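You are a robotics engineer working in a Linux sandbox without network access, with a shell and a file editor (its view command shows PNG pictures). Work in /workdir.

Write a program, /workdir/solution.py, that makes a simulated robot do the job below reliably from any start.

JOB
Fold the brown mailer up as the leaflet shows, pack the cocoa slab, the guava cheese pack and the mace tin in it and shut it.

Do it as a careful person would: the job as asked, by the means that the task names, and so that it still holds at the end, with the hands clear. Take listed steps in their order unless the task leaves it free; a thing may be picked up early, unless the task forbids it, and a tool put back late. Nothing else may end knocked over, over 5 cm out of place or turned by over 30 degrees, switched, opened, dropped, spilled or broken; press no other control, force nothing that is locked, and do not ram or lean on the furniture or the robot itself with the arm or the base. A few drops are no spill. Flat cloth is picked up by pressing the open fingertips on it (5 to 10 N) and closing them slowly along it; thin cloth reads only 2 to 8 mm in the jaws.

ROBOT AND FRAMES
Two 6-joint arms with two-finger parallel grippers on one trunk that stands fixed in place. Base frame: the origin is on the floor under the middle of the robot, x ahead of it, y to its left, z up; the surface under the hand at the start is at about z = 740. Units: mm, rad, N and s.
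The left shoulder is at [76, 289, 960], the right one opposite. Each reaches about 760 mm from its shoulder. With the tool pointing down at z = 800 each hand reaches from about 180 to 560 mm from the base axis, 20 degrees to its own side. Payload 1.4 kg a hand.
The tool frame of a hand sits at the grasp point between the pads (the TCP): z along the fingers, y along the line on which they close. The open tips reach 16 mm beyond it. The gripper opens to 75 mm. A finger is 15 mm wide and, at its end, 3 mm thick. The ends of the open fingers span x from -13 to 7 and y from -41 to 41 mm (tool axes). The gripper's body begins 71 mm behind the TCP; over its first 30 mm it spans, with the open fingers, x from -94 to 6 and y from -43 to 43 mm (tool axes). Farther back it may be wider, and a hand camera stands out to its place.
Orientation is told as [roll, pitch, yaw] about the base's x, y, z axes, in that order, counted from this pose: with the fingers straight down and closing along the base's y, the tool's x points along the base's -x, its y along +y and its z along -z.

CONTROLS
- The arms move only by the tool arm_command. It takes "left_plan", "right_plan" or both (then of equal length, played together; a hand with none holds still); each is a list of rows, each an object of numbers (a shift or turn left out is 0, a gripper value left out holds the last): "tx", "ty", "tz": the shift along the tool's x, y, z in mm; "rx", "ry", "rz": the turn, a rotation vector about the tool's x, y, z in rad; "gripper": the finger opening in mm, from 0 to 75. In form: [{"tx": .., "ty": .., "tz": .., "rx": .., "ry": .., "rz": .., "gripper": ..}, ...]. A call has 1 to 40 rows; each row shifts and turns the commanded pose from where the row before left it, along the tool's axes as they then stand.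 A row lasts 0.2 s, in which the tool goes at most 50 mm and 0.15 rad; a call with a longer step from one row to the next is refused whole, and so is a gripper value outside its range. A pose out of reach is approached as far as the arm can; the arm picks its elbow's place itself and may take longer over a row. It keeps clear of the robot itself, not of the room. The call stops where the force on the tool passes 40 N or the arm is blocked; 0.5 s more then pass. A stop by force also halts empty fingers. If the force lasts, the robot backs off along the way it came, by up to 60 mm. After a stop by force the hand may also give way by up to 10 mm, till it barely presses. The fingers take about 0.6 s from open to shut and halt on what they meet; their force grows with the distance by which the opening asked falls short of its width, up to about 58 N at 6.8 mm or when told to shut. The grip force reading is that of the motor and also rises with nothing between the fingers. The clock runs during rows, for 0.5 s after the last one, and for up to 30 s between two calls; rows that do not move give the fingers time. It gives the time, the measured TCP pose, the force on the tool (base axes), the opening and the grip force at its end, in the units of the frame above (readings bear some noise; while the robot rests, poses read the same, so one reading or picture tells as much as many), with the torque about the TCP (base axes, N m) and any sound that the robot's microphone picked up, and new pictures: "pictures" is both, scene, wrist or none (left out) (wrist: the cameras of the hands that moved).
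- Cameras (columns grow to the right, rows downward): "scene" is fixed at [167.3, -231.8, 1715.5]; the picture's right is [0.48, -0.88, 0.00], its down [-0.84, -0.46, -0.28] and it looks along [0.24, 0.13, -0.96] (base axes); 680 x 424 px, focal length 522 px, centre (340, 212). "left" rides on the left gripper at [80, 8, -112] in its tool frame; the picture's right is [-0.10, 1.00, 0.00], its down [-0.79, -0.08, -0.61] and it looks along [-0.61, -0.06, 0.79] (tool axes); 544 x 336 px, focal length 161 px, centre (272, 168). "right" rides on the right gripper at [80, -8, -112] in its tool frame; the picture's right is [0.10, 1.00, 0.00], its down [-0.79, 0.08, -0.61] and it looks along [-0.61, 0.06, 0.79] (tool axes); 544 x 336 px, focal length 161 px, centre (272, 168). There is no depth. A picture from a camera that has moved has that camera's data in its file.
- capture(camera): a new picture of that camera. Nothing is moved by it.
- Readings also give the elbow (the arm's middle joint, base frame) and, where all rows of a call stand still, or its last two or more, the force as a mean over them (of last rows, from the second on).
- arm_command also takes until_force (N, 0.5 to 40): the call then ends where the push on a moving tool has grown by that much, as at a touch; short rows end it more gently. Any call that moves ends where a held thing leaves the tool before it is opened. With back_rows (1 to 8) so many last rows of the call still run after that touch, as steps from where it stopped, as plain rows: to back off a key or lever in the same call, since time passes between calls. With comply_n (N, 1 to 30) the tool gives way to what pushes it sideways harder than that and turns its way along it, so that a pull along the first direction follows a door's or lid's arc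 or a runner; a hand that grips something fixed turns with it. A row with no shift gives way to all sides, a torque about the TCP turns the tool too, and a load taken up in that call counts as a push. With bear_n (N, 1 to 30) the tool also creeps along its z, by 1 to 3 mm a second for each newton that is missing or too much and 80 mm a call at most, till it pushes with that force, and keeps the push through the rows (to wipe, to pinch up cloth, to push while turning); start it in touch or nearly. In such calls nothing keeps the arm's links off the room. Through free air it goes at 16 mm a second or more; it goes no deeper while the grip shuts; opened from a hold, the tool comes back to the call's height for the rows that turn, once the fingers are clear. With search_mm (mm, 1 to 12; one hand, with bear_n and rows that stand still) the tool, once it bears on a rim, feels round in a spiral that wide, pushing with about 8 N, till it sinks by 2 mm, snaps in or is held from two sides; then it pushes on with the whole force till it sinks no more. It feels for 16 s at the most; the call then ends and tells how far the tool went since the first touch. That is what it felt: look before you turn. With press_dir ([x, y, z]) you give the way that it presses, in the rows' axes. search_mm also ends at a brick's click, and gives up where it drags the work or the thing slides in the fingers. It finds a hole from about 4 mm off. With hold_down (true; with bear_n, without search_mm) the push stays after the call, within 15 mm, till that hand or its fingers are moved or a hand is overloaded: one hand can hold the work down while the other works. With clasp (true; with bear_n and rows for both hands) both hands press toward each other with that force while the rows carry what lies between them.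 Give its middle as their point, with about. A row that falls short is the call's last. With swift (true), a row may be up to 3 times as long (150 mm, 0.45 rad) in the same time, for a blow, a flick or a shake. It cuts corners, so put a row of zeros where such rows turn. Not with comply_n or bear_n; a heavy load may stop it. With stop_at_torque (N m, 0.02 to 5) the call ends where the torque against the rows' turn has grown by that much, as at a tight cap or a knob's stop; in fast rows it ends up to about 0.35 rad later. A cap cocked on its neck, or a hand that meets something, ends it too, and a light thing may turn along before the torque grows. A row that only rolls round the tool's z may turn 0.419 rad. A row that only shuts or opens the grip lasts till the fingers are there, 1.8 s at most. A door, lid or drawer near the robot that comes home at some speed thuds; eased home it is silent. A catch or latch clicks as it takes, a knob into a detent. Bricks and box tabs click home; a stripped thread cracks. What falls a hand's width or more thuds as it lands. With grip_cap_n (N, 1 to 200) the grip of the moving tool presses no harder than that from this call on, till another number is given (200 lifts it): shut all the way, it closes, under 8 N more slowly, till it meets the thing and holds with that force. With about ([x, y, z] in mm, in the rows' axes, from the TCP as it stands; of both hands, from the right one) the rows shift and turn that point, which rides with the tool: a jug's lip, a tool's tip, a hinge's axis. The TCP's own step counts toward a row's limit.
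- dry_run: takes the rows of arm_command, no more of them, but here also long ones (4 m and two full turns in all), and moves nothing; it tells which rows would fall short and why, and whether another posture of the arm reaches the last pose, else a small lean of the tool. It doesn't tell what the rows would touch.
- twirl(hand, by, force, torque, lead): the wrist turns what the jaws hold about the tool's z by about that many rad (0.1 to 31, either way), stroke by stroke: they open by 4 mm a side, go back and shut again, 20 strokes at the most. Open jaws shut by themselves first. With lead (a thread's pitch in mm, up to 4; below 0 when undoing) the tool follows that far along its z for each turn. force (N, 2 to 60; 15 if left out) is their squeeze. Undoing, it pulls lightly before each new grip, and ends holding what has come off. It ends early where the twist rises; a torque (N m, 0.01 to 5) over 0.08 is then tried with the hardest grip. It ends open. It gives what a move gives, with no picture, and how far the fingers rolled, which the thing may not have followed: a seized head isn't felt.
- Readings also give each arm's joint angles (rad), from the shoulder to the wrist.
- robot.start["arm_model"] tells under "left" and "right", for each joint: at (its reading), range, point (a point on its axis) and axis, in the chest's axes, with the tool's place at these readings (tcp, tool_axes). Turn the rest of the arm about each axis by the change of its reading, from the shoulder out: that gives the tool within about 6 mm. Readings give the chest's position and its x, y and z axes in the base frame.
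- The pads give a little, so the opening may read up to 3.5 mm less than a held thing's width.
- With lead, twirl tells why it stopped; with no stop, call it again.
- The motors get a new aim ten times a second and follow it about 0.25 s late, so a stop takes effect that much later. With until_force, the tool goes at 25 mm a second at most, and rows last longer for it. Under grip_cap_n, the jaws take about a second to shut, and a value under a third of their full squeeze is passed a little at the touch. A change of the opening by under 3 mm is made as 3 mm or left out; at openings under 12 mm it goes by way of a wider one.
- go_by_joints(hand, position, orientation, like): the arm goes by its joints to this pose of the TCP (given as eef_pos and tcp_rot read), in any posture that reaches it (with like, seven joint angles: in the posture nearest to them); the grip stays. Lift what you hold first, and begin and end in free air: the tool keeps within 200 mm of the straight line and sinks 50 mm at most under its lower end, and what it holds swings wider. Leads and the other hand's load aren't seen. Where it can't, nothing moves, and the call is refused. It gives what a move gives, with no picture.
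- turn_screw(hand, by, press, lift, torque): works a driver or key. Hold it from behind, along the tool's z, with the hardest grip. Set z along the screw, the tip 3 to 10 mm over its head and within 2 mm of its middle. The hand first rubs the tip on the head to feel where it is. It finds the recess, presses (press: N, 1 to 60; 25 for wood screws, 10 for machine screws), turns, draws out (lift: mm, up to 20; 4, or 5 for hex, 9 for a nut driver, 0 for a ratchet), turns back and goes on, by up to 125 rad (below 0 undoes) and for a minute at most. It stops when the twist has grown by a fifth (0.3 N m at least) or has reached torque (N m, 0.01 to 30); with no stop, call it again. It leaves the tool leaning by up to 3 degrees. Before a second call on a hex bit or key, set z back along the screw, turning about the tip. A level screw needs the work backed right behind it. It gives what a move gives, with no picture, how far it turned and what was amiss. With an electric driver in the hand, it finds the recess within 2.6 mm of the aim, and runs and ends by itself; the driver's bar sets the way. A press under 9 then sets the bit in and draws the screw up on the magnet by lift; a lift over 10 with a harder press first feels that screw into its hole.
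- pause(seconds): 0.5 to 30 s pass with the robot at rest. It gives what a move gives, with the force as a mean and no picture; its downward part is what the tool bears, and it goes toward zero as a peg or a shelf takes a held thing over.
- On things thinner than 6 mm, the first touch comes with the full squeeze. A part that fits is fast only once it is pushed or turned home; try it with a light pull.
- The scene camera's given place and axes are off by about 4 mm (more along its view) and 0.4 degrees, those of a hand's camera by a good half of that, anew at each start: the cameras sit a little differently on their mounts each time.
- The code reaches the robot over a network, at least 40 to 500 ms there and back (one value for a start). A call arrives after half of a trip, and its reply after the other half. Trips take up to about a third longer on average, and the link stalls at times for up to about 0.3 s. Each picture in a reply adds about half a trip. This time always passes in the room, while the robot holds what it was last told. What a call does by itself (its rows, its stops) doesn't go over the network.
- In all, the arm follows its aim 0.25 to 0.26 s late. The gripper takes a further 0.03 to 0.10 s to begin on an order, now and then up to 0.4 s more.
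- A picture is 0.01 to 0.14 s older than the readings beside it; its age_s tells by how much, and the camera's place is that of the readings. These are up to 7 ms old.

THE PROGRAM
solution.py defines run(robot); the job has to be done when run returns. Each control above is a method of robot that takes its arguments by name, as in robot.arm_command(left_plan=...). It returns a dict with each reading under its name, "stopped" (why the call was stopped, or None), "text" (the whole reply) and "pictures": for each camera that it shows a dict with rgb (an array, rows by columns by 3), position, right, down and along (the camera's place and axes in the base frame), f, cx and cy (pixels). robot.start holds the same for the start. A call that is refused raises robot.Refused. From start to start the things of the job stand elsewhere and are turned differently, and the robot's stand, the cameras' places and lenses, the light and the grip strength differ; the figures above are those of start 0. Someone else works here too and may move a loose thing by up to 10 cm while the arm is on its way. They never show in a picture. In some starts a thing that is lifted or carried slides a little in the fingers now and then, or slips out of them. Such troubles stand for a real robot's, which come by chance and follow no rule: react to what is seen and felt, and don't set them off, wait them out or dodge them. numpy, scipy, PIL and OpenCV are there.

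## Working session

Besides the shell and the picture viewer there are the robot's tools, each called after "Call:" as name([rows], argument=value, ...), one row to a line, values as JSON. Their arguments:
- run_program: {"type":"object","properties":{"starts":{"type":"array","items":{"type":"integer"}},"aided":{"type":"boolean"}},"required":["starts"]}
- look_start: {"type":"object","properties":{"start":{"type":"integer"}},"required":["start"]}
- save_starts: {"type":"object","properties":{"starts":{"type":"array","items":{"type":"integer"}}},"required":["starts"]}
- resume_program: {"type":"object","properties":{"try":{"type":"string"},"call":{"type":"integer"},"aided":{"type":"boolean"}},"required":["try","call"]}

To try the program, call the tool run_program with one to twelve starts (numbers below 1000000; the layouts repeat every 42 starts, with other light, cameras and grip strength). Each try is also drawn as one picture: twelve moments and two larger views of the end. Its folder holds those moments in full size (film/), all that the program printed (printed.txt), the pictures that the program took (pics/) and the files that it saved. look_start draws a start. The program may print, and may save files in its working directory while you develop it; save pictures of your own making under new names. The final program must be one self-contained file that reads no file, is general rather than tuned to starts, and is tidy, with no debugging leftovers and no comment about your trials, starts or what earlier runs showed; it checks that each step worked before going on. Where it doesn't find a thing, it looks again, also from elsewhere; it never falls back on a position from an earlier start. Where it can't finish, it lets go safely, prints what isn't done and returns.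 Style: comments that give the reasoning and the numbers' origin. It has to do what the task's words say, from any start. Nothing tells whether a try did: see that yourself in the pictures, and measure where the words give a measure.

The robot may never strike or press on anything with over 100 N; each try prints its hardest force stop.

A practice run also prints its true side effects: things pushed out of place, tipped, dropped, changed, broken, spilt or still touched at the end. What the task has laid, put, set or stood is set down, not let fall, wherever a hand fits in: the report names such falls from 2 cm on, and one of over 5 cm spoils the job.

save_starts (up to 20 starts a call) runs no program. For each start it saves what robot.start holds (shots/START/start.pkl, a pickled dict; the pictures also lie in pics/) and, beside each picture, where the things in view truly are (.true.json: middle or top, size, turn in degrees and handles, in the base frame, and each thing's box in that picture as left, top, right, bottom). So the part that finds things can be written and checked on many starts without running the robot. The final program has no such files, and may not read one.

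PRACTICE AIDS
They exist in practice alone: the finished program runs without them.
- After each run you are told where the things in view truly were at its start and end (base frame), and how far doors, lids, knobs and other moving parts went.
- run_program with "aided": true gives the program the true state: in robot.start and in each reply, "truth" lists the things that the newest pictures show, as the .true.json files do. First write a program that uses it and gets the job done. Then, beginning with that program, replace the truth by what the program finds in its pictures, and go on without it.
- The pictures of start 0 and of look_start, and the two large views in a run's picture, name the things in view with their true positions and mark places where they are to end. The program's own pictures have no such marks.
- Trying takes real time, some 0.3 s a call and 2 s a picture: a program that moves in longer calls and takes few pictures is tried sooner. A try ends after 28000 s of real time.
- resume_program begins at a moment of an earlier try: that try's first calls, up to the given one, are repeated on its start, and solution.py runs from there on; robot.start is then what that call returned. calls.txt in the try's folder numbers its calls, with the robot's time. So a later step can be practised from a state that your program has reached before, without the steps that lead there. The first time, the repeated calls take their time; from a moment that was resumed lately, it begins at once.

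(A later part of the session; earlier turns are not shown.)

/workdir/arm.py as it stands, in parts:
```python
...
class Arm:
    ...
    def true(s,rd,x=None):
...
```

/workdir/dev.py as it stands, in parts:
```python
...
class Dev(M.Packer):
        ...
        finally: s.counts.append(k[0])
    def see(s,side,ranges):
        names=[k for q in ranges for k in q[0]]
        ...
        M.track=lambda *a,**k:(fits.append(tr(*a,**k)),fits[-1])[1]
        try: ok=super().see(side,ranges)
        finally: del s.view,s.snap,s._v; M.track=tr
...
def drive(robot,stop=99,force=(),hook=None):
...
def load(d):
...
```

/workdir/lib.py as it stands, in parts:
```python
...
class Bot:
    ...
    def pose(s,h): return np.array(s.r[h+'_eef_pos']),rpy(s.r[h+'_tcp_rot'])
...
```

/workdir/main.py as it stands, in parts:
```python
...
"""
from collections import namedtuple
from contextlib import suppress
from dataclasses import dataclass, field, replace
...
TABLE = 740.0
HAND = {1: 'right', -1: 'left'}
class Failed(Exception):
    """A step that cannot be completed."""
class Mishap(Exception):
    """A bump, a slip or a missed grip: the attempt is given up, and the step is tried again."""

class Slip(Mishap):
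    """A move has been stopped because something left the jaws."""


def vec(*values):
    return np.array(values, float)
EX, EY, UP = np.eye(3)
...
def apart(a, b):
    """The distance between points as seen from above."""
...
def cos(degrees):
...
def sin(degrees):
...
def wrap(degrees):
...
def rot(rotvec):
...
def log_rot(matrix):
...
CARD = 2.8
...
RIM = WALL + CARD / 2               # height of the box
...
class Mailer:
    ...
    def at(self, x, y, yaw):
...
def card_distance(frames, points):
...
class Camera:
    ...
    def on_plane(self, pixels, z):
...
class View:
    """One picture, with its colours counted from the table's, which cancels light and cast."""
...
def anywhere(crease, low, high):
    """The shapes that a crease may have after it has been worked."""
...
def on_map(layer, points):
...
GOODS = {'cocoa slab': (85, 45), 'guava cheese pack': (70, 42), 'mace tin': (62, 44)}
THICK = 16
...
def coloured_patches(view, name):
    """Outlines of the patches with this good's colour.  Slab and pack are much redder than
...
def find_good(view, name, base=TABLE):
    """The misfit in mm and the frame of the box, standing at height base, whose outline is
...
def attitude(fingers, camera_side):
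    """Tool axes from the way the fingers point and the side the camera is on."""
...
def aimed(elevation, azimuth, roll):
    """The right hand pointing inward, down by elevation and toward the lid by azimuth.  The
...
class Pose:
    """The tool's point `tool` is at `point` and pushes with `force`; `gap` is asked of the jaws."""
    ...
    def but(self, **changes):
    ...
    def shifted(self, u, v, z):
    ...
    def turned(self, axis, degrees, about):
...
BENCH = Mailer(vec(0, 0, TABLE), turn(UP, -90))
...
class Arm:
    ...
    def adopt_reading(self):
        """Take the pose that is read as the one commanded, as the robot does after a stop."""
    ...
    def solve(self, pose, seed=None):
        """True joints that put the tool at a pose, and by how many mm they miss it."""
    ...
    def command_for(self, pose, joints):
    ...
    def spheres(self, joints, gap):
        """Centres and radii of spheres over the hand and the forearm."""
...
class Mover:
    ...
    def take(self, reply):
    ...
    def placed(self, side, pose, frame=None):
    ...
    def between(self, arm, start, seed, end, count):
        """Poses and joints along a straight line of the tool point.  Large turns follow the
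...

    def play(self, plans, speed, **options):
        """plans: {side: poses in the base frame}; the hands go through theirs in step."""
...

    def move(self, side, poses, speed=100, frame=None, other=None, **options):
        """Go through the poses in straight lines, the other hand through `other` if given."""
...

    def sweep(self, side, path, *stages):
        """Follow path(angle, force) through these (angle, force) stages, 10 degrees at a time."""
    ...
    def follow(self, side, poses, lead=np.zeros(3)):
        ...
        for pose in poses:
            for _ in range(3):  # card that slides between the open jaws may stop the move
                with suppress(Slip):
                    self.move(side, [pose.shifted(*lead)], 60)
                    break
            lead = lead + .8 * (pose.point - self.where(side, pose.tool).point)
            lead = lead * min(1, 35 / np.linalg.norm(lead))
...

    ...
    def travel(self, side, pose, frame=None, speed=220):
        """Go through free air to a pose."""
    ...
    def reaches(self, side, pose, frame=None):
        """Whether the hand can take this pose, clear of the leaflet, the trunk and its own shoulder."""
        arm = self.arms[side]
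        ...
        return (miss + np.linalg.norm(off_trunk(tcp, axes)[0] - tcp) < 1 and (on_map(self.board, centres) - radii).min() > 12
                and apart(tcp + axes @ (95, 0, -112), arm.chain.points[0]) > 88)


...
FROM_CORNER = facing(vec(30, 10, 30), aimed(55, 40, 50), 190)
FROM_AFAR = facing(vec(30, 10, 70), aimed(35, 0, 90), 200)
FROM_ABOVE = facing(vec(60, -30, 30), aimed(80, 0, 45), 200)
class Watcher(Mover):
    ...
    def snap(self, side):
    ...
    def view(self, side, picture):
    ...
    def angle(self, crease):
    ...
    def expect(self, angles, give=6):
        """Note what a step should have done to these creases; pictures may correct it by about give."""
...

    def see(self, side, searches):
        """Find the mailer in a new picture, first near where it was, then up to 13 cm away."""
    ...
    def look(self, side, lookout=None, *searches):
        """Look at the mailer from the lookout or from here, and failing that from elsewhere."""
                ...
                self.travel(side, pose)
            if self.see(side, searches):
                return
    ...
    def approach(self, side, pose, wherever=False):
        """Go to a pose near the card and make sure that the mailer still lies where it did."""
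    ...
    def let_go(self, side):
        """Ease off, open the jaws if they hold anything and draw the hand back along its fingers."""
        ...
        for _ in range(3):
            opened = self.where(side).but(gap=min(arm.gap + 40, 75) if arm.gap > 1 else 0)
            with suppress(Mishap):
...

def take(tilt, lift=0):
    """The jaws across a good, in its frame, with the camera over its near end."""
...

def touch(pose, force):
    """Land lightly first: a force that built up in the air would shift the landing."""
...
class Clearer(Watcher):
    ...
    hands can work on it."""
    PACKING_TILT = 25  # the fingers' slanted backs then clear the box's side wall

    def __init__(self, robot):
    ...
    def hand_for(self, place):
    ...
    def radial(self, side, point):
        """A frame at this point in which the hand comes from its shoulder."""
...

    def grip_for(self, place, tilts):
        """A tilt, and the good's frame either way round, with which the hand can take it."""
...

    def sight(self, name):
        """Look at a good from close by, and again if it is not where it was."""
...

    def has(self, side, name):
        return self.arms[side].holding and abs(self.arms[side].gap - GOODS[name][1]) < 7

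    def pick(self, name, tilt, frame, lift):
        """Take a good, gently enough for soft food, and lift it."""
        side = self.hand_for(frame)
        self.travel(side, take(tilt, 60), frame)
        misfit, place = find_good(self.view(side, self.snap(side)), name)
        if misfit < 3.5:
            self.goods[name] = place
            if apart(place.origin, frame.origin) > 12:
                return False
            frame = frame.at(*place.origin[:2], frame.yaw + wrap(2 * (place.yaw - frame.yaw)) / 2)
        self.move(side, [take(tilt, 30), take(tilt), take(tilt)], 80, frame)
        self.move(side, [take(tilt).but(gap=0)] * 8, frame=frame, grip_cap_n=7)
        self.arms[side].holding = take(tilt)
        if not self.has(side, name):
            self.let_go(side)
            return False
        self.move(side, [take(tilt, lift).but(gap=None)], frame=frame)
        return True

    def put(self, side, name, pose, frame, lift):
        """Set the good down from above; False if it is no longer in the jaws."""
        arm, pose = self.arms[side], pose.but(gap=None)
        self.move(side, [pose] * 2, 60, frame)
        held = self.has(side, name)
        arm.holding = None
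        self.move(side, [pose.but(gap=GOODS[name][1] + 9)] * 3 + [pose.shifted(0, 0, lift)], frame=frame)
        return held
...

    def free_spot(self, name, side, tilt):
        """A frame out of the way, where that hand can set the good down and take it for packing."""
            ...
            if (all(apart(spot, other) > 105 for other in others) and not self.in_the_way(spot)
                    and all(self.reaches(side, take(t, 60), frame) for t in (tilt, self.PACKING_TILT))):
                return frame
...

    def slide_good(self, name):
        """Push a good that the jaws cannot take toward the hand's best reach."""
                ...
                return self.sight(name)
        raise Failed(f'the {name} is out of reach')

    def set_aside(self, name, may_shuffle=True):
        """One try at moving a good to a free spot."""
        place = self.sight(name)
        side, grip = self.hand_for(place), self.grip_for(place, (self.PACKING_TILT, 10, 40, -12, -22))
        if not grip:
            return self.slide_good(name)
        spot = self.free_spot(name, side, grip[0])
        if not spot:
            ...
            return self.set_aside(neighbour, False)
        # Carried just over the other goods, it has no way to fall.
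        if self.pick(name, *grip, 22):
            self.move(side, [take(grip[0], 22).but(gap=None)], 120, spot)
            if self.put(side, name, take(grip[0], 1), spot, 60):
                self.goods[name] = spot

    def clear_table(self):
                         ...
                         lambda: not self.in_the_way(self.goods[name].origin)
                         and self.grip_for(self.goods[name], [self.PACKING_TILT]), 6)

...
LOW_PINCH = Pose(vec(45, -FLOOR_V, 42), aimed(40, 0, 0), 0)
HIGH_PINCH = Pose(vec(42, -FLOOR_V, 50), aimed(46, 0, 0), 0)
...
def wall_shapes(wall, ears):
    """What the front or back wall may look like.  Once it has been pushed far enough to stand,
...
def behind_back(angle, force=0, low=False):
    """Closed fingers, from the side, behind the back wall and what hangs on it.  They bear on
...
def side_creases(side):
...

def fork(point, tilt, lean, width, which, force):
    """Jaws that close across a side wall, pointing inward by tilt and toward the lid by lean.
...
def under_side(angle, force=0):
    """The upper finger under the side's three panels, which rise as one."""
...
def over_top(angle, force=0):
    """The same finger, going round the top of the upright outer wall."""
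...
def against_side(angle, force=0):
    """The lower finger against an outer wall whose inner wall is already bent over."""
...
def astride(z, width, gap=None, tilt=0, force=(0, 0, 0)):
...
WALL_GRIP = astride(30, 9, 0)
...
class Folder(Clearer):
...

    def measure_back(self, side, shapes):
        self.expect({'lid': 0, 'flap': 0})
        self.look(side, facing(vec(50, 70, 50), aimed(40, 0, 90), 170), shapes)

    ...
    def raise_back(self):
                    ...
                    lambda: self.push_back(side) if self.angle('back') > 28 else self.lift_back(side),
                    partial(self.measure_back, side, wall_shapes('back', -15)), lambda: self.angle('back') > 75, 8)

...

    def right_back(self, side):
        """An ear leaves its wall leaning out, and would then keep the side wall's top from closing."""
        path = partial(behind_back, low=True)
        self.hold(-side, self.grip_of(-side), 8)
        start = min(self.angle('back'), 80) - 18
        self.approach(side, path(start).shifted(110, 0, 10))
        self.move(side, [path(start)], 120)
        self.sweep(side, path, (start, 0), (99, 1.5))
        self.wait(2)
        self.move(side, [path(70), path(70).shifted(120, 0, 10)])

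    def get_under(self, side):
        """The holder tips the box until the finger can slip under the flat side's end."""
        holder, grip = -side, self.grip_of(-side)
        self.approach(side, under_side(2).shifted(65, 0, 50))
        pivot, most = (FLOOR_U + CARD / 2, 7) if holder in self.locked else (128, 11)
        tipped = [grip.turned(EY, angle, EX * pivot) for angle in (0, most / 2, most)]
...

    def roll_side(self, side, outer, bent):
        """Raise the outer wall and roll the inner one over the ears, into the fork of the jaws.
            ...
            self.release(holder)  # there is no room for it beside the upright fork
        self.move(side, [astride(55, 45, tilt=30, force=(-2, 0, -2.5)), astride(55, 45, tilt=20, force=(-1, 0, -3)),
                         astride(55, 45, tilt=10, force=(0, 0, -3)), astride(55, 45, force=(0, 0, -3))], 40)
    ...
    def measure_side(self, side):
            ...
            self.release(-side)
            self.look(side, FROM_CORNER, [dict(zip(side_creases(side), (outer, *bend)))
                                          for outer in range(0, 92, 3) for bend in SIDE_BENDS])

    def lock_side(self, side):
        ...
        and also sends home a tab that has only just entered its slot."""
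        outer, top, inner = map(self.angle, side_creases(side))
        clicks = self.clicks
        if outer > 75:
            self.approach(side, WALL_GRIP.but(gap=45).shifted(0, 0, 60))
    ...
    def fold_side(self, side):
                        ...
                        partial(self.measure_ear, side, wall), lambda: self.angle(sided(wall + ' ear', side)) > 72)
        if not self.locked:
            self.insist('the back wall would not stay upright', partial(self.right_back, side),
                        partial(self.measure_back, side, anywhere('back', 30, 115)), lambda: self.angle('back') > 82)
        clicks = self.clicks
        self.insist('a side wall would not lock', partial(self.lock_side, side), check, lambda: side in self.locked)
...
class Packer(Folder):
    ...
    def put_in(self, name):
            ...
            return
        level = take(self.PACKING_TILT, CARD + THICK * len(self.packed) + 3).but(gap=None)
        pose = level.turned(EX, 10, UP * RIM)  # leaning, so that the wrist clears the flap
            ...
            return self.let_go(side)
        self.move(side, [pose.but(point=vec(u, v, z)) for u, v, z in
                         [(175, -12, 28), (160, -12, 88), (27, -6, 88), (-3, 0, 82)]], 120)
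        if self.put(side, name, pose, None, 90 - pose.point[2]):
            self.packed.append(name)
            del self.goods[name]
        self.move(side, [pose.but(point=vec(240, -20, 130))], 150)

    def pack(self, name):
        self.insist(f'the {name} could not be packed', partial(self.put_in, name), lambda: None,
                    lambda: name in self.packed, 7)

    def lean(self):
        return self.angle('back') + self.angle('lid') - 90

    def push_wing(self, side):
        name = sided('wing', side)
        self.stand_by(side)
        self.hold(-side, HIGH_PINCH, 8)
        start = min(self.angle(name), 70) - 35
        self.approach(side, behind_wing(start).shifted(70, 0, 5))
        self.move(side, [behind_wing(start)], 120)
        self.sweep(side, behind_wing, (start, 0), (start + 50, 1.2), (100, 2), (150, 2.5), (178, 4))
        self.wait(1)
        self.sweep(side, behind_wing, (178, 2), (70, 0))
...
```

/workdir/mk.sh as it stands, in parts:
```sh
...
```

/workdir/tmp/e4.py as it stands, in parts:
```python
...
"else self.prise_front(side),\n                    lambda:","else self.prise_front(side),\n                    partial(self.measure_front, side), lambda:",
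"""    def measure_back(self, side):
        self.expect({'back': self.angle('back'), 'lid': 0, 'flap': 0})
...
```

View /workdir/tmp/o.png

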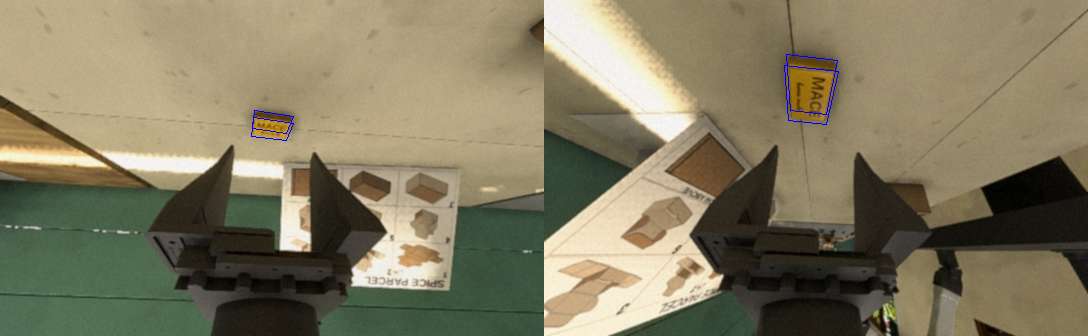

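```bash
cd /workdir && cat > tmp/far.py <<'E'
import sys,pickle,json,glob; sys.path.insert(0,'/workdir')
import numpy as np, dev, main as M
from main import *
out=[]
for s in range(42):
    T={}
    for f in glob.glob(f'shots/{s}/pics/*.true.json')+glob.glob(f'shots/{s}/*.true.json'):
        j=json.load(open(f)); j=j if isinstance(j,list) else j.get('things',j)
        for t in j: T[t['name']]=t
    for g in GOODS:
        if g in T:
            x,y,_=T[g]['centre']; d=np.hypot(x-76,abs(y)-289)
            if d>490 or d<230: out.append(f"{s}:{g[:4]}({x:.0f},{y:.0f},{T[g]['yaw']:.0f})d{d:.0f}")
        else: out.append(f'{s}:{g[:4]}?')
print(*out)
c=pickle.load(open('runs/082_start3/ck46.pkl','rb')); p=M.Packer.__new__(M.Packer); p.__dict__.update(c['d'])
pl=p.goods['mace tin']; print(pl.origin,pl.yaw,p.arms[1].errors[6:9],p.arms[1].chain.points[0],on_map(p.board,pl.origin))
def why(side,pose,frame):
    arm=p.arms[side]; j,miss=arm.solve(p.placed(side,pose,frame)); ce,ra=arm.spheres(j,pose.gap or 0); return round(miss,1),round((on_map(p.board,ce)-ra).min())
for flip in(0,90,180,270):
    fr=pl.at(*pl.origin[:2],pl.yaw+flip)
    print(flip,[(t,why(1,take(t,0),fr),why(1,take(t,60),fr)) for t in(10,25,40)])
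for y in range(-480,-200,20): print(y,[int(on_map(p.board,vec(x,y,0))) for x in range(600,780,20)])
E
python tmp/far.py; python tmp/gd.py 082_start3 46 mace 47 50
```

```text
0:guav(599,133,-77)d546 2:guav(521,42,-76)d509 3:guav(613,189,21)d546 3:mace(626,-364,-76)d555 4:coco(237,364,-80)d178 4:guav(218,274,-3)d143 5:coco(250,339,-5)d181 7:coco(545,144,-38)d491 8:coco(229,371,-114)d174 10:guav(246,278,-8)d170 11:guav(623,126,129)d571 11:mace(569,-406,169)d507 12:guav(574,335,-129)d500 14:guav(542,80,-81)d511 14:mace(584,-426,-149)d526 15:coco(596,205,81)d527 16:coco(571,196,-14)d504 17:coco(260,277,129)d184 22:coco(651,362,72)d580 23:mace(669,-411,-164)d605 25:coco(555,455,9)d507 26:coco(282,249,96)d210 28:guav(584,276,77)d508 28:mace(589,-315,84)d514 30:coco(577,376,-164)d508 30:guav(654,248,31)d579 31:coco(612,264,161)d537 33:mace(232,-441,176)d218 34:guav(552,411,-31)d491 34:mace(595,-233,-163)d522 35:coco(563,426,-103)d506 35:guav(587,198,-150)d519 36:coco(241,285,-178)d165 36:mace(264,-390,46)d213 37:mace(294,-333,-162)d222 39:guav(523,63,-173)d501 41:coco(296,317,-12)d222 41:guav(549,151,-49)d493
[ 635.7 -368.2  740. ] 105.06758740895172 [0.4 0.1 3.4] [  60.2 -300.1  919.3] 74.0
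0 [(10, (np.float64(33.9), 24), (np.float64(40.0), 25)), (25, (np.float64(16.0), 18), (np.float64(21.7), 19)), (40, (np.float64(2.7), 15), (np.float64(7.0), 15))]
90 [(10, (np.float64(34.8), -1), (np.float64(40.8), -1)), (25, (np.float64(0.0), 9), (np.float64(0.0), 9)), (40, (np.float64(0.0), 32), (np.float64(0.0), 32))]
180 [(10, (np.float64(33.0), 30), (np.float64(39.1), 33)), (25, (np.float64(53.2), 33), (np.float64(59.0), 33)), (40, (np.float64(75.9), 38), (np.float64(80.5), 41))]
270 [(10, (np.float64(130.2), 30), (np.float64(129.5), 36)), (25, (np.float64(148.6), 46), (np.float64(153.6), 41)), (40, (np.float64(175.3), 48), (np.float64(182.4), 48))]
-480 [143, 129, 113, 102, 94, 85, 82, 80, 69]
-460 [132, 118, 99, 88, 77, 67, 64, 62, 54]
-440 [120, 103, 84, 70, 58, 46, 40, 38, 34]
-420 [117, 99, 75, 59, 45, 29, 22, 20, 16]
-400 [113, 95, 71, 53, 35, 15, 6, 2, 2]
-380 [110, 92, 68, 50, 32, 8, -10, -10, -10]
-360 [110, 92, 68, 50, 32, 8, -10, -10, -10]
-340 [110, 92, 68, 50, 32, 8, -10, -10, -10]
-320 [110, 92, 68, 50, 32, 8, -10, -10, -10]
-300 [113, 95, 71, 53, 35, 14, -4, -10, -10]
-280 [117, 99, 75, 57, 39, 15, -1, -10, -10]
-260 [121, 103, 79, 61, 46, 22, 6, -10, -10]
-240 [125, 107, 85, 67, 51, 27, 9, -4, -10]
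-220 [130, 113, 90, 72, 54, 33, 15, -1, -10]
48 right 2.2 (array([ 638.5, -369.3,  740. ]), 106) ([626.0, -364.0, 748.0], -76.0)
49 left inf None ([626.0, -364.0, 748.0], -76.0)
50 right 2.2 (array([ 638.3, -369.4,  740. ]), 106) ([626.0, -364.0, 748.0], -76.0)
```

View /workdir/tmp/o.png

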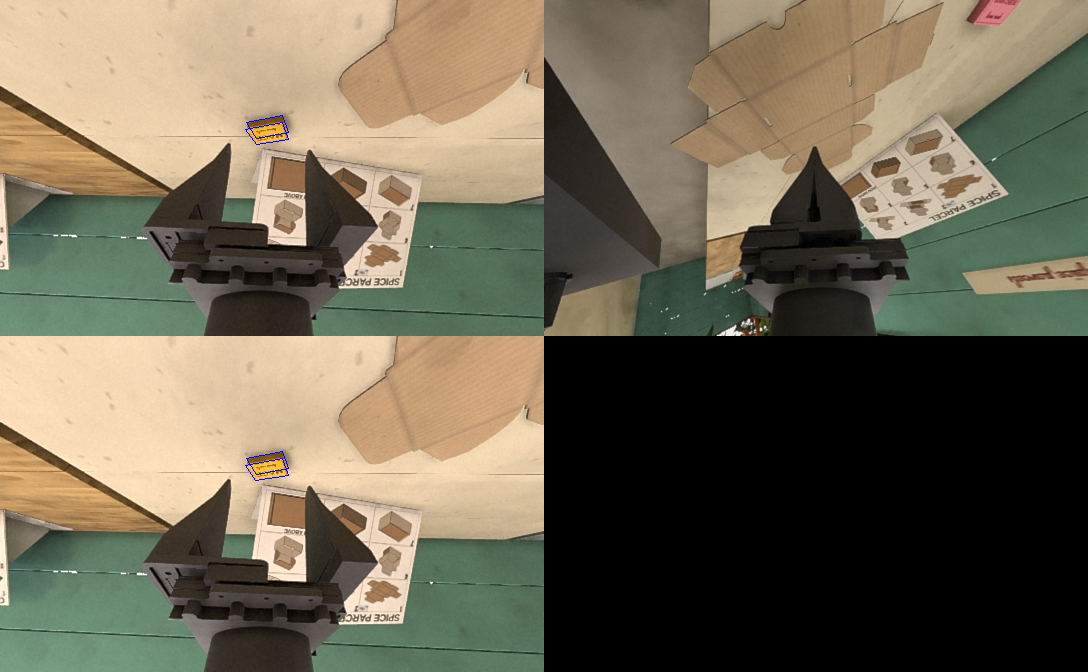

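```bash
cd /workdir && cat > tmp/dist.py <<'E'
import re,glob,sys
import numpy as np
for f in sorted(glob.glob('runs/*/dev.txt')):
    if int(f[5:8])<int(sys.argv[1]): continue
    last={}
    for line in open(f):
        for k,v in re.findall(r'(at|cocoa|guava|mace )=\(([^)]*)\)',line):
            v=np.array(eval(v)); w=line.split()[2]
            if k in last and np.abs(v-last[k])[:2].max()>(12) and (not re.search('drag|hold|shift|lock_side|let_go|tuck|bend_flap',w) if k=='at' else not re.search('set_aside$|put_in$|put$|hold|tuck|bend_flap|slide',w)):
                print(f.split('/')[1],line.split()[0],w,k,last[k],v)
            last[k]=v
E
python tmp/dist.py 74 | cut -c1-150 | head -50; ls runs/082_start1 | grep -v -E "^(ck|see)"; grep -h "pick\|put" runs/08[12]*/dev.txt | grep -E "STOP|MISHAP|HEARD" | head
```

```text
075_start11 331 push_ear/sweep at [380  47 741 -87   0] [381  76 741 -63   0]
075_start11 341 push_ear/sweep at [380  78 741 -61   0] [370 101 741 -32   0]
075_start11 351 push_ear/sweep at [370 101 741 -32   0] [346 114 741  -1   0]
075_start20 172 prise_front at [387  17 742 -73   0] [404  28 741 -73   0]
075_start20 364 put_in/look/travel cocoa [382 200 835  88   0] [285 120 927 172  25]
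075_start20 381 put_in/look/travel guava [384 196 835  87   0] [287 117 928 171  25]
075_start20 398 put_in/look/travel mace  [ 362 -194  835  -94    1] [ 270 -103  928 -177   25]
075_start20 506 measure_lid/look/travel guava [362 -10 773  91  23] [348 -10 767  91   0]
075_start20 506 measure_lid/look/travel mace  [367  -1 788 -89  23] [342  -1 783 -89   0]
075_start34 124 prise_front at [381  23 742 -70   0] [397  35 741 -70   0]
075_start34 273 push_ear/sweep at [392  34 741 -93   0] [399  60 741 -68   0]
075_start34 283 push_ear/sweep at [399  60 741 -68   0] [398  81 741 -44   0]
075_start34 293 push_ear/sweep at [398  81 741 -44   0] [385 102 741 -21   0]
075_start34 305 push_ear/sweep at [385 102 741 -21   0] [367 115 741   7   0]
075_start5 333 roll_side/release_box at [411 -22 742 -95   0] [403  -8 742 -91   0]
075_start5 368 roll_side at [397 -11 742 -93   0] [400   2 741 -94   0]
075_start5 369 roll_side at [400   2 741 -94   0] [398 -15 741 -93   0]
076_start11 51 set_aside/pick/travel cocoa [ 439  193  748 -112    0] [ 473  239  748 -112    0]
076_start22 154 insist/prise_front at [381  17 742 -69   0] [394  22 742 -67   0]
076_start22 177 insist/prise_front at [391  22 742 -67   0] [408  29 742 -65   0]
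076_start27 305 approach/look/travel at [389 -20 787 -92  21] [ 299 -104  828    0   35]
076_start27 307 approach/look/travel at [ 299 -104  828    0   35] [262 -29 930 -86  26]
076_start27 309 approach/look/travel at [262 -29 930 -86  26] [251 -85 953 -47  31]
076_start27 311 approach/look/travel at [251 -85 953 -47  31] [ 337 -106  947  -91   55]
076_start33 73 set_aside/pick cocoa [335 109 748 109   0] [379 145 748 108   0]
076_start40 333 approach/look/travel at [384  -9 790 -91  19] [ 298 -102  839   -1   41]
076_start40 335 approach/look/travel at [ 298 -102  839   -1   41] [255 -24 938 -85  31]
076_start40 337 approach/look/travel at [255 -24 938 -85  31] [250 -82 961 -46  36]
076_start40 339 approach/look/travel at [250 -82 961 -46  36] [ 335 -105  953  -90   58]
081_start0 392 put_in/pick/travel mace  [ 545 -402  748  166    0] [ 593 -394  748  167    0]
081_start1 49 set_aside/pick/travel guava [312 153 748 -74   0] [368 147 748 -72   0]
081_start12 187 insist/prise_front at [395  16 743 -66   1] [411  24 742 -63   0]
081_start8 148 insist/prise_front at [ 362  -17  742 -110    0] [ 377  -22  742 -112    0]
082_start36 501 measure_side/look/travel at [347  25 786 -90  11] [270  32 927 -94  32]
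082_start36 507 measure_side/look/travel at [271  31 935 -95  31] [ 280   63  978 -134   32]
082_start36 510 measure_side/look/travel at [ 268   70  963 -135   37] [356 101 950 -91  58]
calls.txt
dev.txt
film
film.png
log.pkl
pics
printed.txt
solution.py
```

```bash
cd /workdir && cat tmp/ed.py && cat > tmp/e1.py <<'E'
import sys; sys.path.insert(0,'/workdir/tmp')
from ed import *
sub('10', '''class Slip(Mishap):
    """A move has been stopped because something left the jaws."""


''', '', 'from collections import namedtuple\n', 'import re\nfrom collections import namedtuple\n')
cut('50', '    def play(self', '    def move(self', '''    def rows_to(self, ends, speed):
        """Rows that take the arms, in step, to these poses ({arm: pose in the base frame})."""
        count = max(max(np.linalg.norm(end.point - arm.goal.tcp - arm.goal.axes @ end.tool) / (speed * self.ROW),
                        np.linalg.norm(log_rot(arm.goal.axes.T @ end.axes)) / .12,
                        np.linalg.norm(end.force - arm.goal.force) / 3, 1) for arm, end in ends.items())
        paths = [list(self.between(arm, arm.goal, arm.seed, end, int(np.ceil(count)))) for arm, end in ends.items()]
        for step in zip(*paths):
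            commands = [arm.command_for(*part) for arm, part in zip(ends, step)]
            spins = [log_rot(arm.command[1].T @ axes) for arm, (_, axes) in zip(ends, commands)]
            shifts = [tcp - arm.command[0] for arm, (tcp, _) in zip(ends, commands)]
            pieces = int(max(np.linalg.norm(shifts, axis=1).max() / 49, np.linalg.norm(spins, axis=1).max() / .148)) + 1
            for piece in range(pieces):
                rows = {}
                for arm, (pose, _), shift, spin in zip(ends, step, shifts, spins):
                    axes = arm.command[1] @ rot(spin * piece / pieces)
                    row = dict(zip(('tx', 'ty', 'tz', 'rx', 'ry', 'rz'), (np.r_[shift @ axes, spin] / pieces).tolist()))
                    rows[arm.side] = row if pose.gap is None else {**row, 'gripper': float(pose.gap)}
                yield rows
            for arm, (pose, joints), command in zip(ends, step, commands):
                arm.command, arm.goal, arm.seed = command, pose, joints

    def play(self, plans, speed, resumes=3, **options):
        """plans: {side: poses in the base frame}; the hands go through theirs in step."""
        def from_pose(k):
            return {side: poses[k:] or poses[-1:] for side, poses in plans.items()}

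        rows = [(k, row) for k in range(max(map(len, plans.values())))
                for row in self.rows_to({self.arms[side]: poses[0] for side, poses in from_pose(k).items()}, speed)]
        for first in range(0, len(rows), 40):
            batch = rows[first:first + 40]
            why = self.take(self.robot.arm_command(
                **{HAND[side] + '_plan': [row[side] for _, row in batch] for side in plans}, **options))['stopped']
            if why:
                for arm in self.arms.values():
                    arm.adopt_reading()
                # Card that gives between working jaws is taken for a lost load: no reason to give up.
                lost = any(arm.holding and arm.name + ' hand' in why for arm in self.arms.values())
                row = re.search(r'row (\\d+)', why)
                if lost or 'left the tool' not in why or not resumes:
                    raise Mishap(why)
                return self.play(from_pose(batch[:int(row[1]) if row else 40][-1][0]), speed, resumes - 1, **options)

''')
sub('50', '''            for _ in range(3):  # card that slides between the open jaws may stop the move
                with suppress(Slip):
                    self.move(side, [pose.shifted(*lead)], 60)
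                    break
''', '''            self.move(side, [pose.shifted(*lead)], 60)
''')
sub('60', 'gap=min(arm.gap + 40, 75) if arm.gap > 1 else 0', 'gap=np.interp(arm.gap, [1, 2, 5, 7], [0, 40, 40, 75])')
cut('80', '    def right_back(self', '    def get_under', '''    def right_back(self, side):
        """An ear leaves its wall leaning out, and would then keep the side wall's top from closing.
        But from 91 degrees on the lid's wing would catch the rising side, so the wall is nudged
        up from below, far from its crease."""
        self.hold(-side, LOW_PINCH, 8)
        start, aim = self.angle('back') - 10, 88
        self.approach(side, behind_back(start).shifted(110, 0, 10))
        self.move(side, [behind_back(start)], 120)
        for _ in range(4):
            self.move(side, [behind_back(angle) for angle in (aim - 5, aim, aim, aim, 79)], 40)
            if not self.see(side, anywhere('back', 60, 100)) or self.angle('back') > 86:
                break
            aim += min(88 - self.angle('back'), 3)
        self.move(side, [behind_back(75).shifted(120, 0, 10)])

''')
cut('80', '    def roll_side(self', '        self.move(side, [astride(55, 45, tilt=30', '''    def raise_side(self, side, start):
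        """Swing the straight side up on the finger, with a look half way and one at the top."""
        creases, half = side_creases(side), max(45, start + 10)
        self.sweep(side, under_side, (start, 0), (half, 1))
        if self.see(side, side_shapes(side, [(0, 0), (8, 7)])) and self.angle(creases[0]) < half - 20:
            raise Mishap('the finger is not under the side')
        self.sweep(side, under_side, (half, 1), (94, 1.4))
        self.expect(dict(zip(creases, (90, 10, 8))), 2)
        if not self.locked and self.see(side, anywhere('back', 60, 100)) and self.angle('back') < 82:
            self.sweep(side, under_side, (94, 0), (25, 0))
            raise Mishap('the side has knocked the back wall')

    def roll_side(self, side, outer, bent):
        """Raise the outer wall and roll the inner one over the ears, into the fork of the jaws.
        After an earlier try the outer wall has risen, and the inner one may be bent over."""
        holder, start = -side, max(3, outer - 20)
        grip = HIGH_PINCH if self.locked and bent > 60 else self.grip_of(holder)
        self.hold(holder, grip, 8 * (outer > 12))
        if bent > 60:
            self.approach(side, against_side(start).shifted(50, 0, 20))
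            self.sweep(side, against_side, (start, 0), (90, 2))
        else:
            if outer > 12:
                self.approach(side, under_side(start).shifted(65, 0, 10))
            else:
                self.get_under(side)
            self.raise_side(side, start)
            self.move(side, [over_top(angle, 3) for angle in (105, 118, 132, 145)], 40)
        if grip is WALL_GRIP:
            self.release(holder)  # there is no room for it beside the upright fork
''')
sub('80', '''        outer, top, inner = map(self.angle, side_creases(side))
        clicks = self.clicks
''', '''        if not self.locked and self.angle('back') < 85:
            self.right_back(side)
        outer, top, inner = map(self.angle, side_creases(side))
        clicks = self.clicks
''', '''        if not self.locked:
            self.insist('the back wall would not stay upright', partial(self.right_back, side),
                        partial(self.measure_back, side, anywhere('back', 30, 115)), lambda: self.angle('back') > 82)
''', '', '''            self.look(side, FROM_CORNER, [dict(zip(side_creases(side), (outer, *bend)))
                                          for outer in range(0, 92, 3) for bend in SIDE_BENDS])
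''', '''            self.look(side, FROM_CORNER, anywhere('back', 60, 100), side_shapes(side, SIDE_BENDS))
''', '''def fork(point''', '''def side_shapes(side, bends):
    return [dict(zip(side_creases(side), (outer, *bend))) for outer in range(0, 92, 3) for bend in bends]


def fork(point''', '''    def measure_back(self, side, shapes):''', '''    def measure_back(self, side):''', "aimed(40, 0, 90), 170), shapes)", "aimed(40, 0, 90), 170), wall_shapes('back', -15))",
"partial(self.measure_back, side, wall_shapes('back', -15)), lambda: self.angle('back') > 75, 8)", "partial(self.measure_back, side), lambda: self.angle('back') > 83, 8)")
sub('60', 'def see(self, side, searches):', 'def see(self, side, *searches):', 'if self.see(side, searches):', 'if self.see(side, *searches):')
E
python tmp/e1.py && sed -i 's/def see(s,side,ranges)/def see(s,side,*ranges)/; s/super().see(side,ranges)/super().see(side,*ranges)/' dev.py && ./mk.sh && python -c "import main" && cat tmp/dry.py
```

```text
def sub(f,*pairs):
    p='/workdir/'+(f if '.' in f else [x for x in __import__('glob').glob('src/*.py',root_dir='/workdir') if f in x][0]); s=open(p).read()
    for a,b in zip(pairs[::2],pairs[1::2]):
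        assert s.count(a)==1,(f,s.count(a),a[:70]); s=s.replace(a,b)
    open(p,'w').write(s)
def cut(f,a,b,new):
    p='/workdir/'+(f if '.' in f else [x for x in __import__('glob').glob('src/*.py',root_dir='/workdir') if f in x][0]); s=open(p).read()
    assert s.count(a)==1,(f,s.count(a),a); i=s.index(a); j=s.index(b,i+1) if b else len(s); open(p,'w').write(s[:i]+new+s[j:])
import sys,json,glob,inspect; sys.path.insert(0,'/workdir'); sys.path.insert(0,'/workdir/tmp')
import main; from main import *; from fake import Fake
np.set_printoptions(precision=0,suppress=True,linewidth=200)
class Dry(Packer):
    def play(s,plans,speed,**o):
        who=[f.function for f in inspect.stack()[1:7] if f.function not in('move','travel','look','approach','sweep','persist','follow','<lambda>','go','<module>')][:2]
        for side,P in plans.items():
            a=s.arms[side]; st,seed=a.goal,a.seed; worst=[0,0]
            if 'travel' in [f.function for f in inspect.stack()[1:2]]:
                r=s.room(a,P,max(a.gap,P[-1].gap or 0))
                if r.min()<min(r[0],r[-1],0)-3 or r[-1]<-3: s.note(who,side,f'room {r.min():.0f} ends {r[0]:.0f} {r[-1]:.0f}')
            for p in P:
                for q,seed in s.between(a,st,seed,p,int(np.linalg.norm(log_rot(st.axes.T@p.axes))/.12)+3):
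                    t,ax=a.chain.forward(seed)[:2]; j=seed+q.force@a.chain.jacobian(seed,q.tool)/a.STIFFNESS; t2,ax2=a.chain.forward(j)[:2]
                    last=(a.solve(q,seed)[1],np.linalg.norm(log_rot(off_trunk(t2,ax2)[1]@ax2.T)/DEG))
                    if 'travel' not in [f.function for f in inspect.stack()[1:2]]: worst=np.maximum(worst,last)
                st=p
            worst=np.maximum(worst,last)
            if max(worst)>2: s.note(who,side,f'miss,trunk {np.array(worst)} at {p.into(a.frame).point} lim {np.nonzero(j>a.chain.limits[:,1]-.03)[0]} {np.nonzero(j<a.chain.limits[:,0]+.03)[0]}')
        super().play(plans,speed,**o)
    def note(s,*a):
        if str(a) not in s.seen: s.seen.add(str(a)); print('   ',*a)
    def see(s,side,r):
        r=[k for q in r for k in q[0]]
        good={'front':12 if s.angle('front')<5 else 90,'back':45 if s.angle('back')<5 else 88}
        if 'lid' in r and 'flap' in r: s.expect({'flap':40} if s.angle('flap')<5 else {'lid':92,'flap':88})
        elif len(r) in(1,3) and (k:=r[0]) in good: s.expect({k:good[k]})
        elif len(r)==1 and 'outer' in r[0]: s.expect({r[0]:45})
        s.believe(side,s.mailer); return True
    def learn(s,*a): return True
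    def snap(s,side): return None
    def view(s,*a): return s
    def has(s,*a): return True
    def squeeze_side(s,side): super().squeeze_side(side); s.stroke_side(side,8); s.clicks+=1
    def shut_on(s,side,poses,w,f): s.move(side,poses); s.arms[side].gap=w
    def slide_good(s,n): print('    slide',n,s.goods[n].origin[:2],round(s.goods[n].yaw)); super().slide_good(n)
    def set_aside(s,*n): s.k+=1; super().set_aside(*n)
main.find_good=lambda s,n:(1,s.goods[n])
def make(n):
    f=Fake(n); p=f.w=Dry(f); p.seen=set(); p.k=0; T={}
    for j in glob.glob(f'/workdir/shots/{n}/pics/*.true.json'): T.update({t['name']:t for t in json.load(open(j))['things']})
    g=lambda t:BENCH.at(*t['centre'][:2],t['yaw']); p.believe(1,g(T['brown mailer'])); p.goods={k:g(T[k]) for k in GOODS if k in T}; p.choose_places(); return p
if __name__=='__main__':
    if sys.argv[1]=='all':
        for n in range(42):
            p=make(n); p.lay=0
            try:
                for name in list(GOODS):
                    if name not in p.goods: p.goods[name]=BENCH.at(500,420,0)
                p.clear_table(); k=p.k; bad=[m for m in GOODS if not p.grip_for(p.goods[m],[25])]
                p.calibrate=lambda s:0; p.lay_out(); print(n,k,bad,end='; ',flush=True)
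            except Failed as e: print(n,'FAILED',e)
    else:
        p=make(int(sys.argv[1]))
        if len(sys.argv)>2: p.lead_side=sd=int(sys.argv[3]); p.work=p.mailer.at(float(sys.argv[2]),-20*sd,-90-20*sd)
        for name,st in p.steps()[1:]: print(name,p.robot.rows*.2); st()
        p.hands_clear()
```

```bash
cd /workdir && cat > tmp/e2.py <<'E'
import sys; sys.path.insert(0,'/workdir/tmp')
from ed import *
cut('70', 'def take(tilt', 'def touch(', '''def take(tilt, lean=0, twist=0):
    """The jaws across a good, in its frame, with the camera over its near end."""
    point = vec(-3 - abs(twist) / 4, 0, 4 + abs(lean) / 2)
    return Pose(point, attitude(vec(-sin(tilt), 0, -cos(tilt)), EX), 72).turned(EX, lean, point).turned(UP, twist, UP)


# At this tilt the fingers' slanted backs clear the box's side wall.
PACKING_GRIP = take(25)
# For a good at the edge of the reach or close under a shoulder, the squarest first.
GRIPS = [take(tilt, lean * k, twist * m) for lean, twist in ((0, 0), (0, 10), (6, 10), (8, 18))
         for tilt in (25, 10, 40, -12, -22) for k in (1, -1) for m in (1, -1) if (lean or k > 0) and (twist or m > 0)]


''')
sub('70', '''    PACKING_TILT = 25  # the fingers' slanted backs then clear the box's side wall
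''', '''    CARRY = 25  # mm: carried just over the other goods, a good has no way to fall
''')
cut('70', '    def grip_for(self', '    def sight(', '''    def grip_for(self, place, grips):
        """The first of these grips that the hand reaches, and the good's frame, either way round."""
        side = self.hand_for(place)
        frames = [place.at(*place.origin[:2], place.yaw + flip) for flip in (0, 180)]
        frames.sort(key=lambda frame: abs(wrap(frame.yaw - self.radial(side, place.origin).yaw)))
        return next(((grip, frame) for grip in grips for frame in frames
                     if all(self.reaches(side, grip.shifted(0, 0, lift), frame) for lift in (50, 0))), None)

''')
cut('70', '    def has(self', '    def put(self', '''    def has(self, side, name):
        """Whether the jaws hold this good; held askew, it reads wider."""
        return self.arms[side].holding and -7 < self.arms[side].gap - GOODS[name][1] < 16

    def pick(self, name, grip, frame):
        """Take a good, gently enough for soft food, and lift it.  The arm's errors change with
        its posture, so the last aim is taken from right above."""
        side = self.hand_for(frame)
        for _ in range(3):
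            self.travel(side, grip.shifted(0, 0, 50), frame)
            misfit, place = find_good(self.view(side, self.snap(side)), name)
            if misfit > 3.5:
                break
            self.goods[name], off = place, apart(place.origin, frame.origin)
            frame = frame.at(*place.origin[:2], frame.yaw + wrap(2 * (place.yaw - frame.yaw)) / 2)
            if off > 30:
                return False
            if off < 10:
                break
        self.move(side, [grip.shifted(0, 0, 30), grip, grip], 80, frame)
        self.move(side, [grip.but(gap=0)] * 8, frame=frame, grip_cap_n=7)
        self.arms[side].holding = grip
        if not self.has(side, name):
            self.let_go(side)
            return False
        self.move(side, [grip.shifted(0, 0, self.CARRY).but(gap=None)], frame=frame)
        return True

''')
sub('70', "pose.but(gap=GOODS[name][1] + 9)]", "pose.but(gap=max(arm.gap, GOODS[name][1]) + 9)]",
"def free_spot(self, name, side, tilt):", "def free_spot(self, name, side, grip):",
"all(self.reaches(side, take(t, 60), frame) for t in (tilt, self.PACKING_TILT))", "all(self.reaches(side, pose.shifted(0, 0, 60), frame) for pose in (grip, PACKING_GRIP))",
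"self.grip_for(place, (self.PACKING_TILT, 10, 40, -12, -22))", "self.grip_for(place, GRIPS)",
"            return self.slide_good(name)\n", "            raise Failed(f'the {name} is out of reach')\n",
'''        # Carried just over the other goods, it has no way to fall.
        if self.pick(name, *grip, 22):
            self.move(side, [take(grip[0], 22).but(gap=None)], 120, spot)
            if self.put(side, name, take(grip[0], 1), spot, 60):
''', '''        if self.pick(name, *grip):
            self.move(side, [grip[0].shifted(0, 0, self.CARRY).but(gap=None)], 120, spot)
            if self.put(side, name, grip[0].shifted(0, 0, 1), spot, 60):
''', "[self.PACKING_TILT]), 6)", "[PACKING_GRIP]), 6)")
cut('70', '    def slide_good(self', '    def set_aside(', '')
sub('90', "[self.PACKING_TILT])", "[PACKING_GRIP])", "self.pick(name, *grip, 22)", "self.pick(name, *grip)",
"take(self.PACKING_TILT, CARD + THICK * len(self.packed) + 3).but(gap=None)", "PACKING_GRIP.shifted(0, 0, CARD + THICK * len(self.packed) + 3).but(gap=None)")
E
python tmp/e2.py && ./mk.sh && cat > tmp/cover.py <<'E'
# coverage of grips: number of 12 yaws without a grip
import sys,pickle; sys.path.insert(0,'/workdir')
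import numpy as np, dev, main as M
from main import *
from multiprocessing import Pool
c=pickle.load(open('runs/082_start3/ck46.pkl','rb')); p=M.Packer.__new__(M.Packer); p.__dict__.update(c['d'])
g=p.grip_for(BENCH.at(638.5,-369.3,106),GRIPS); print([k for k,q in enumerate(GRIPS) if q is g[0]],len(GRIPS))
p.board=p.board*0+999
def f(xy): return sum(p.grip_for(BENCH.at(*xy,yaw),GRIPS) is None for yaw in range(0,180,20))
xs=[160,200,240,280,560,600,630,660,690,720]; ys=[-20,-100,-200,-300,-400,-500]
with Pool(8) as P: r=P.map(f,[(x,y) for y in ys for x in xs])
print(xs); print(np.c_[ys,np.array(r).reshape(len(ys),-1)])
E
nproc; time python tmp/cover.py
```

```text
2
[13] 55
[160, 200, 240, 280, 560, 600, 630, 660, 690, 720]
[[ -20    4    0    0    0    0    1    2    8    9    9]
 [-100    4    0    0    0    0    0    0    2    5    9]
 [-200    4    0    0    0    0    0    0    1    3    9]
 [-300    9    0    0    0    0    0    0    0    2    4]
 [-400    4    0    0    0    0    0    0    1    3    9]
 [-500    4    0    0    0    0    0    0    2    5    9]]
real	0m29.772s
user	0m57.045s
sys	0m0.103s
```

```bash
cd /workdir && cat > tmp/ins.py <<'E'
import sys,pickle,glob; sys.path.insert(0,'/workdir')
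import numpy as np, dev, main as M, cv2
from main import *
ims=[]
for run in ['081_start0','081_start1','081_start12','081_start39','082_start8','082_start29','082_start28','081_start3']:
    fs=sorted(glob.glob(f'runs/{run}/see*.pkl'),key=lambda f:int(f.split('see')[1][:-4])); got=[]
    for f in fs[-25:]:
        rgb,cam,tint,m,loose,rg,T,tm,who=pickle.load(open(f,'rb'))
        if who.startswith('lock_side/approach') or 'measure_wing' in who:
            v=View(rgb,cam,tint); res=[]
            for name in GOODS:
                for patch in coloured_patches(v,name):
                    q=(cam.on_plane(patch,TABLE+RIM)-m.origin)@m.axes; ins=(abs(q[:,0])<76)&(abs(q[:,1])<50)
                    if ins.mean()>.5: res.append((name[:4],len(patch),round(float(np.median(v.red[patch[:,1],patch[:,0]])),2)))
            print(run,f.split('see')[1][:-4],who[:22],res); got.append(rgb)
    ims+=got[:1]+got[-1:]
cv2.imwrite('tmp/o.png',np.vstack([np.hstack(ims[k:k+2]) for k in range(0,4,2)])[...,::-1])
E
python tmp/ins.py
```

```text
082_start8 288 lock_side/approach/loo []
082_start8 338 lock_side/approach/loo []
082_start8 399 insist/measure_wing/lo [('coco', 763, 0.39), ('mace', 854, 0.24)]
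082_start8 416 insist/measure_wing/lo [('coco', 717, 0.5), ('coco', 98, 0.3), ('mace', 834, 0.24)]
082_start29 371 lock_side/approach/loo []
082_start29 432 insist/measure_wing/lo [('coco', 720, 0.41), ('mace', 892, 0.24)]
082_start29 449 insist/measure_wing/lo [('coco', 616, 0.49), ('mace', 881, 0.22)]
082_start28 282 lock_side/approach/loo [('mace', 138, 0.22)]
082_start28 334 lock_side/approach/loo [('mace', 108, 0.19)]
081_start3 268 lock_side/approach/loo [('mace', 161, 0.21)]
081_start3 313 lock_side/approach/loo []
```

View /workdir/tmp/o.png

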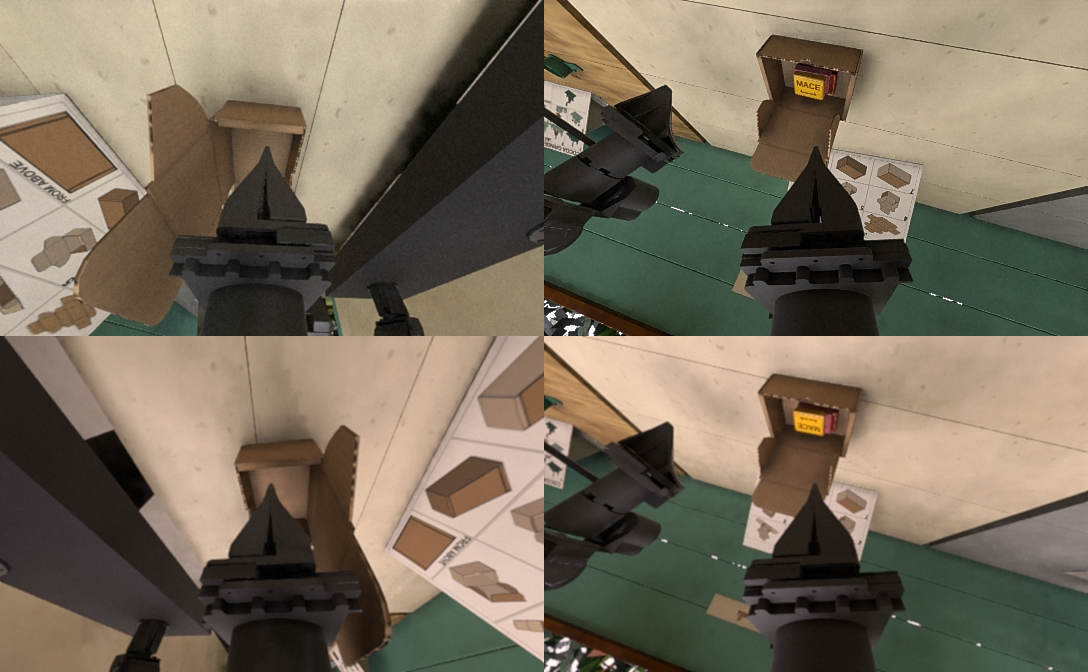

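```bash
cd /workdir && cat > tmp/e3.py <<'E'
import sys; sys.path.insert(0,'/workdir/tmp')
from ed import *
cut('90', '        self.move(side, [pose.but(point=vec(u, v, z)) for u, v, z in', '    def pack(self', '''        try:
            self.move(side, [pose.but(point=vec(u, v, z)) for u, v, z in
                             [(175, -12, 28), (160, -12, 88), (27, -6, 88), (-3, 0, 82)]], 120)
            laid = self.put(side, name, pose, None, 90 - pose.point[2])
        except Mishap:
            laid = False
            self.let_go(side)
        self.move(side, [pose.but(point=vec(240, -20, 130))], 150)
        if laid or not self.lies_beside(side, name):
            self.packed.append(name)
            del self.goods[name]

    def lies_beside(self, side, name):
        """A good that slips out near the rim lands either in the box or close beside it."""
        for lookout in FROM_AFAR, FROM_ABOVE.shifted(120, 0, 0):
            self.travel(side, lookout.but(gap=70))
            misfit, place = find_good(self.view(side, self.snap(side)), name)
            if misfit < 8 and apart(place.origin, self.mailer.origin + self.mailer.axes[:, 0] * 220 * side) < 135:
                self.goods[name] = place
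                return True
        return False

''')
sub('50', '''        """Whether the hand can take this pose, clear of the leaflet, the trunk and its own shoulder."""''',
 '''        """Whether the hand can take this pose, clear of trunk, leaflet, its own shoulder and the mailer."""''',
 '''arm.chain.points[0]) > 88)''', '''arm.chain.points[0]) > 88
                and (card_distance(self.mailer.frames(), centres) - radii).min() > -3)''')
E
python tmp/e3.py && ./mk.sh && python - <<'E'
import sys; sys.path.insert(0,'/workdir/tmp')
from ed import *
sub('tmp/dry.py','def see(s,side,r):','def see(s,side,*r):',"""    def slide_good(s,n): print('    slide',n,s.goods[n].origin[:2],round(s.goods[n].yaw)); super().slide_good(n)\n""","","[25])]","[PACKING_GRIP])]","elif len(r)==1 and 'outer'","elif len(r)==3 and 'outer'","def right_back" if 0 else "    def learn(s,*a)","    def lock_side(s,side): s.locked or s.expect({'back':76}); super().lock_side(side)\n    def learn(s,*a)")
E
timeout 500 python tmp/dry.py 34 | cut -c1-150 | tail -32
```

```text
clearing the table 0.0
laying the blank out 20.0
    ['calibrate', 'lay_out'] 1 miss,trunk [0. 2.] at [113. -92. 103.] lim [] []
    ['calibrate', 'lay_out'] -1 miss,trunk [0. 2.] at [-135.   -2.  103.] lim [] []
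the front wall 72.0
the back wall 109.0
setting the box square 167.20000000000002
the first side 177.20000000000002
the second side 267.40000000000003
packing the cocoa slab 349.20000000000005
packing the guava cheese pack 371.40000000000003
packing the mace tin 388.8
the right wing 409.6
the left wing 433.40000000000003
shutting the lid 455.8
```

```bash
cd /workdir
cat > solution.py <<'E'
import sys; sys.path.insert(0,'/workdir')
from dev import *
def run(robot):
    st=int(os.getcwd().split('start')[-1])
    if st in(50,70):
        done=set(); real=Dev.squeeze_side
        def sq(s,side):
            if side in done: return real(s,side)
            done.add(side); s.move(side,[M.astride(16,w,0) for w in [40,33,26,20,15,11]+[10]*5],60,grip_cap_n=30)
            if st==70: raise M.Mishap('forced')
        Dev.squeeze_side=sq
    drive(robot)
E
```

```text
(no output)
```

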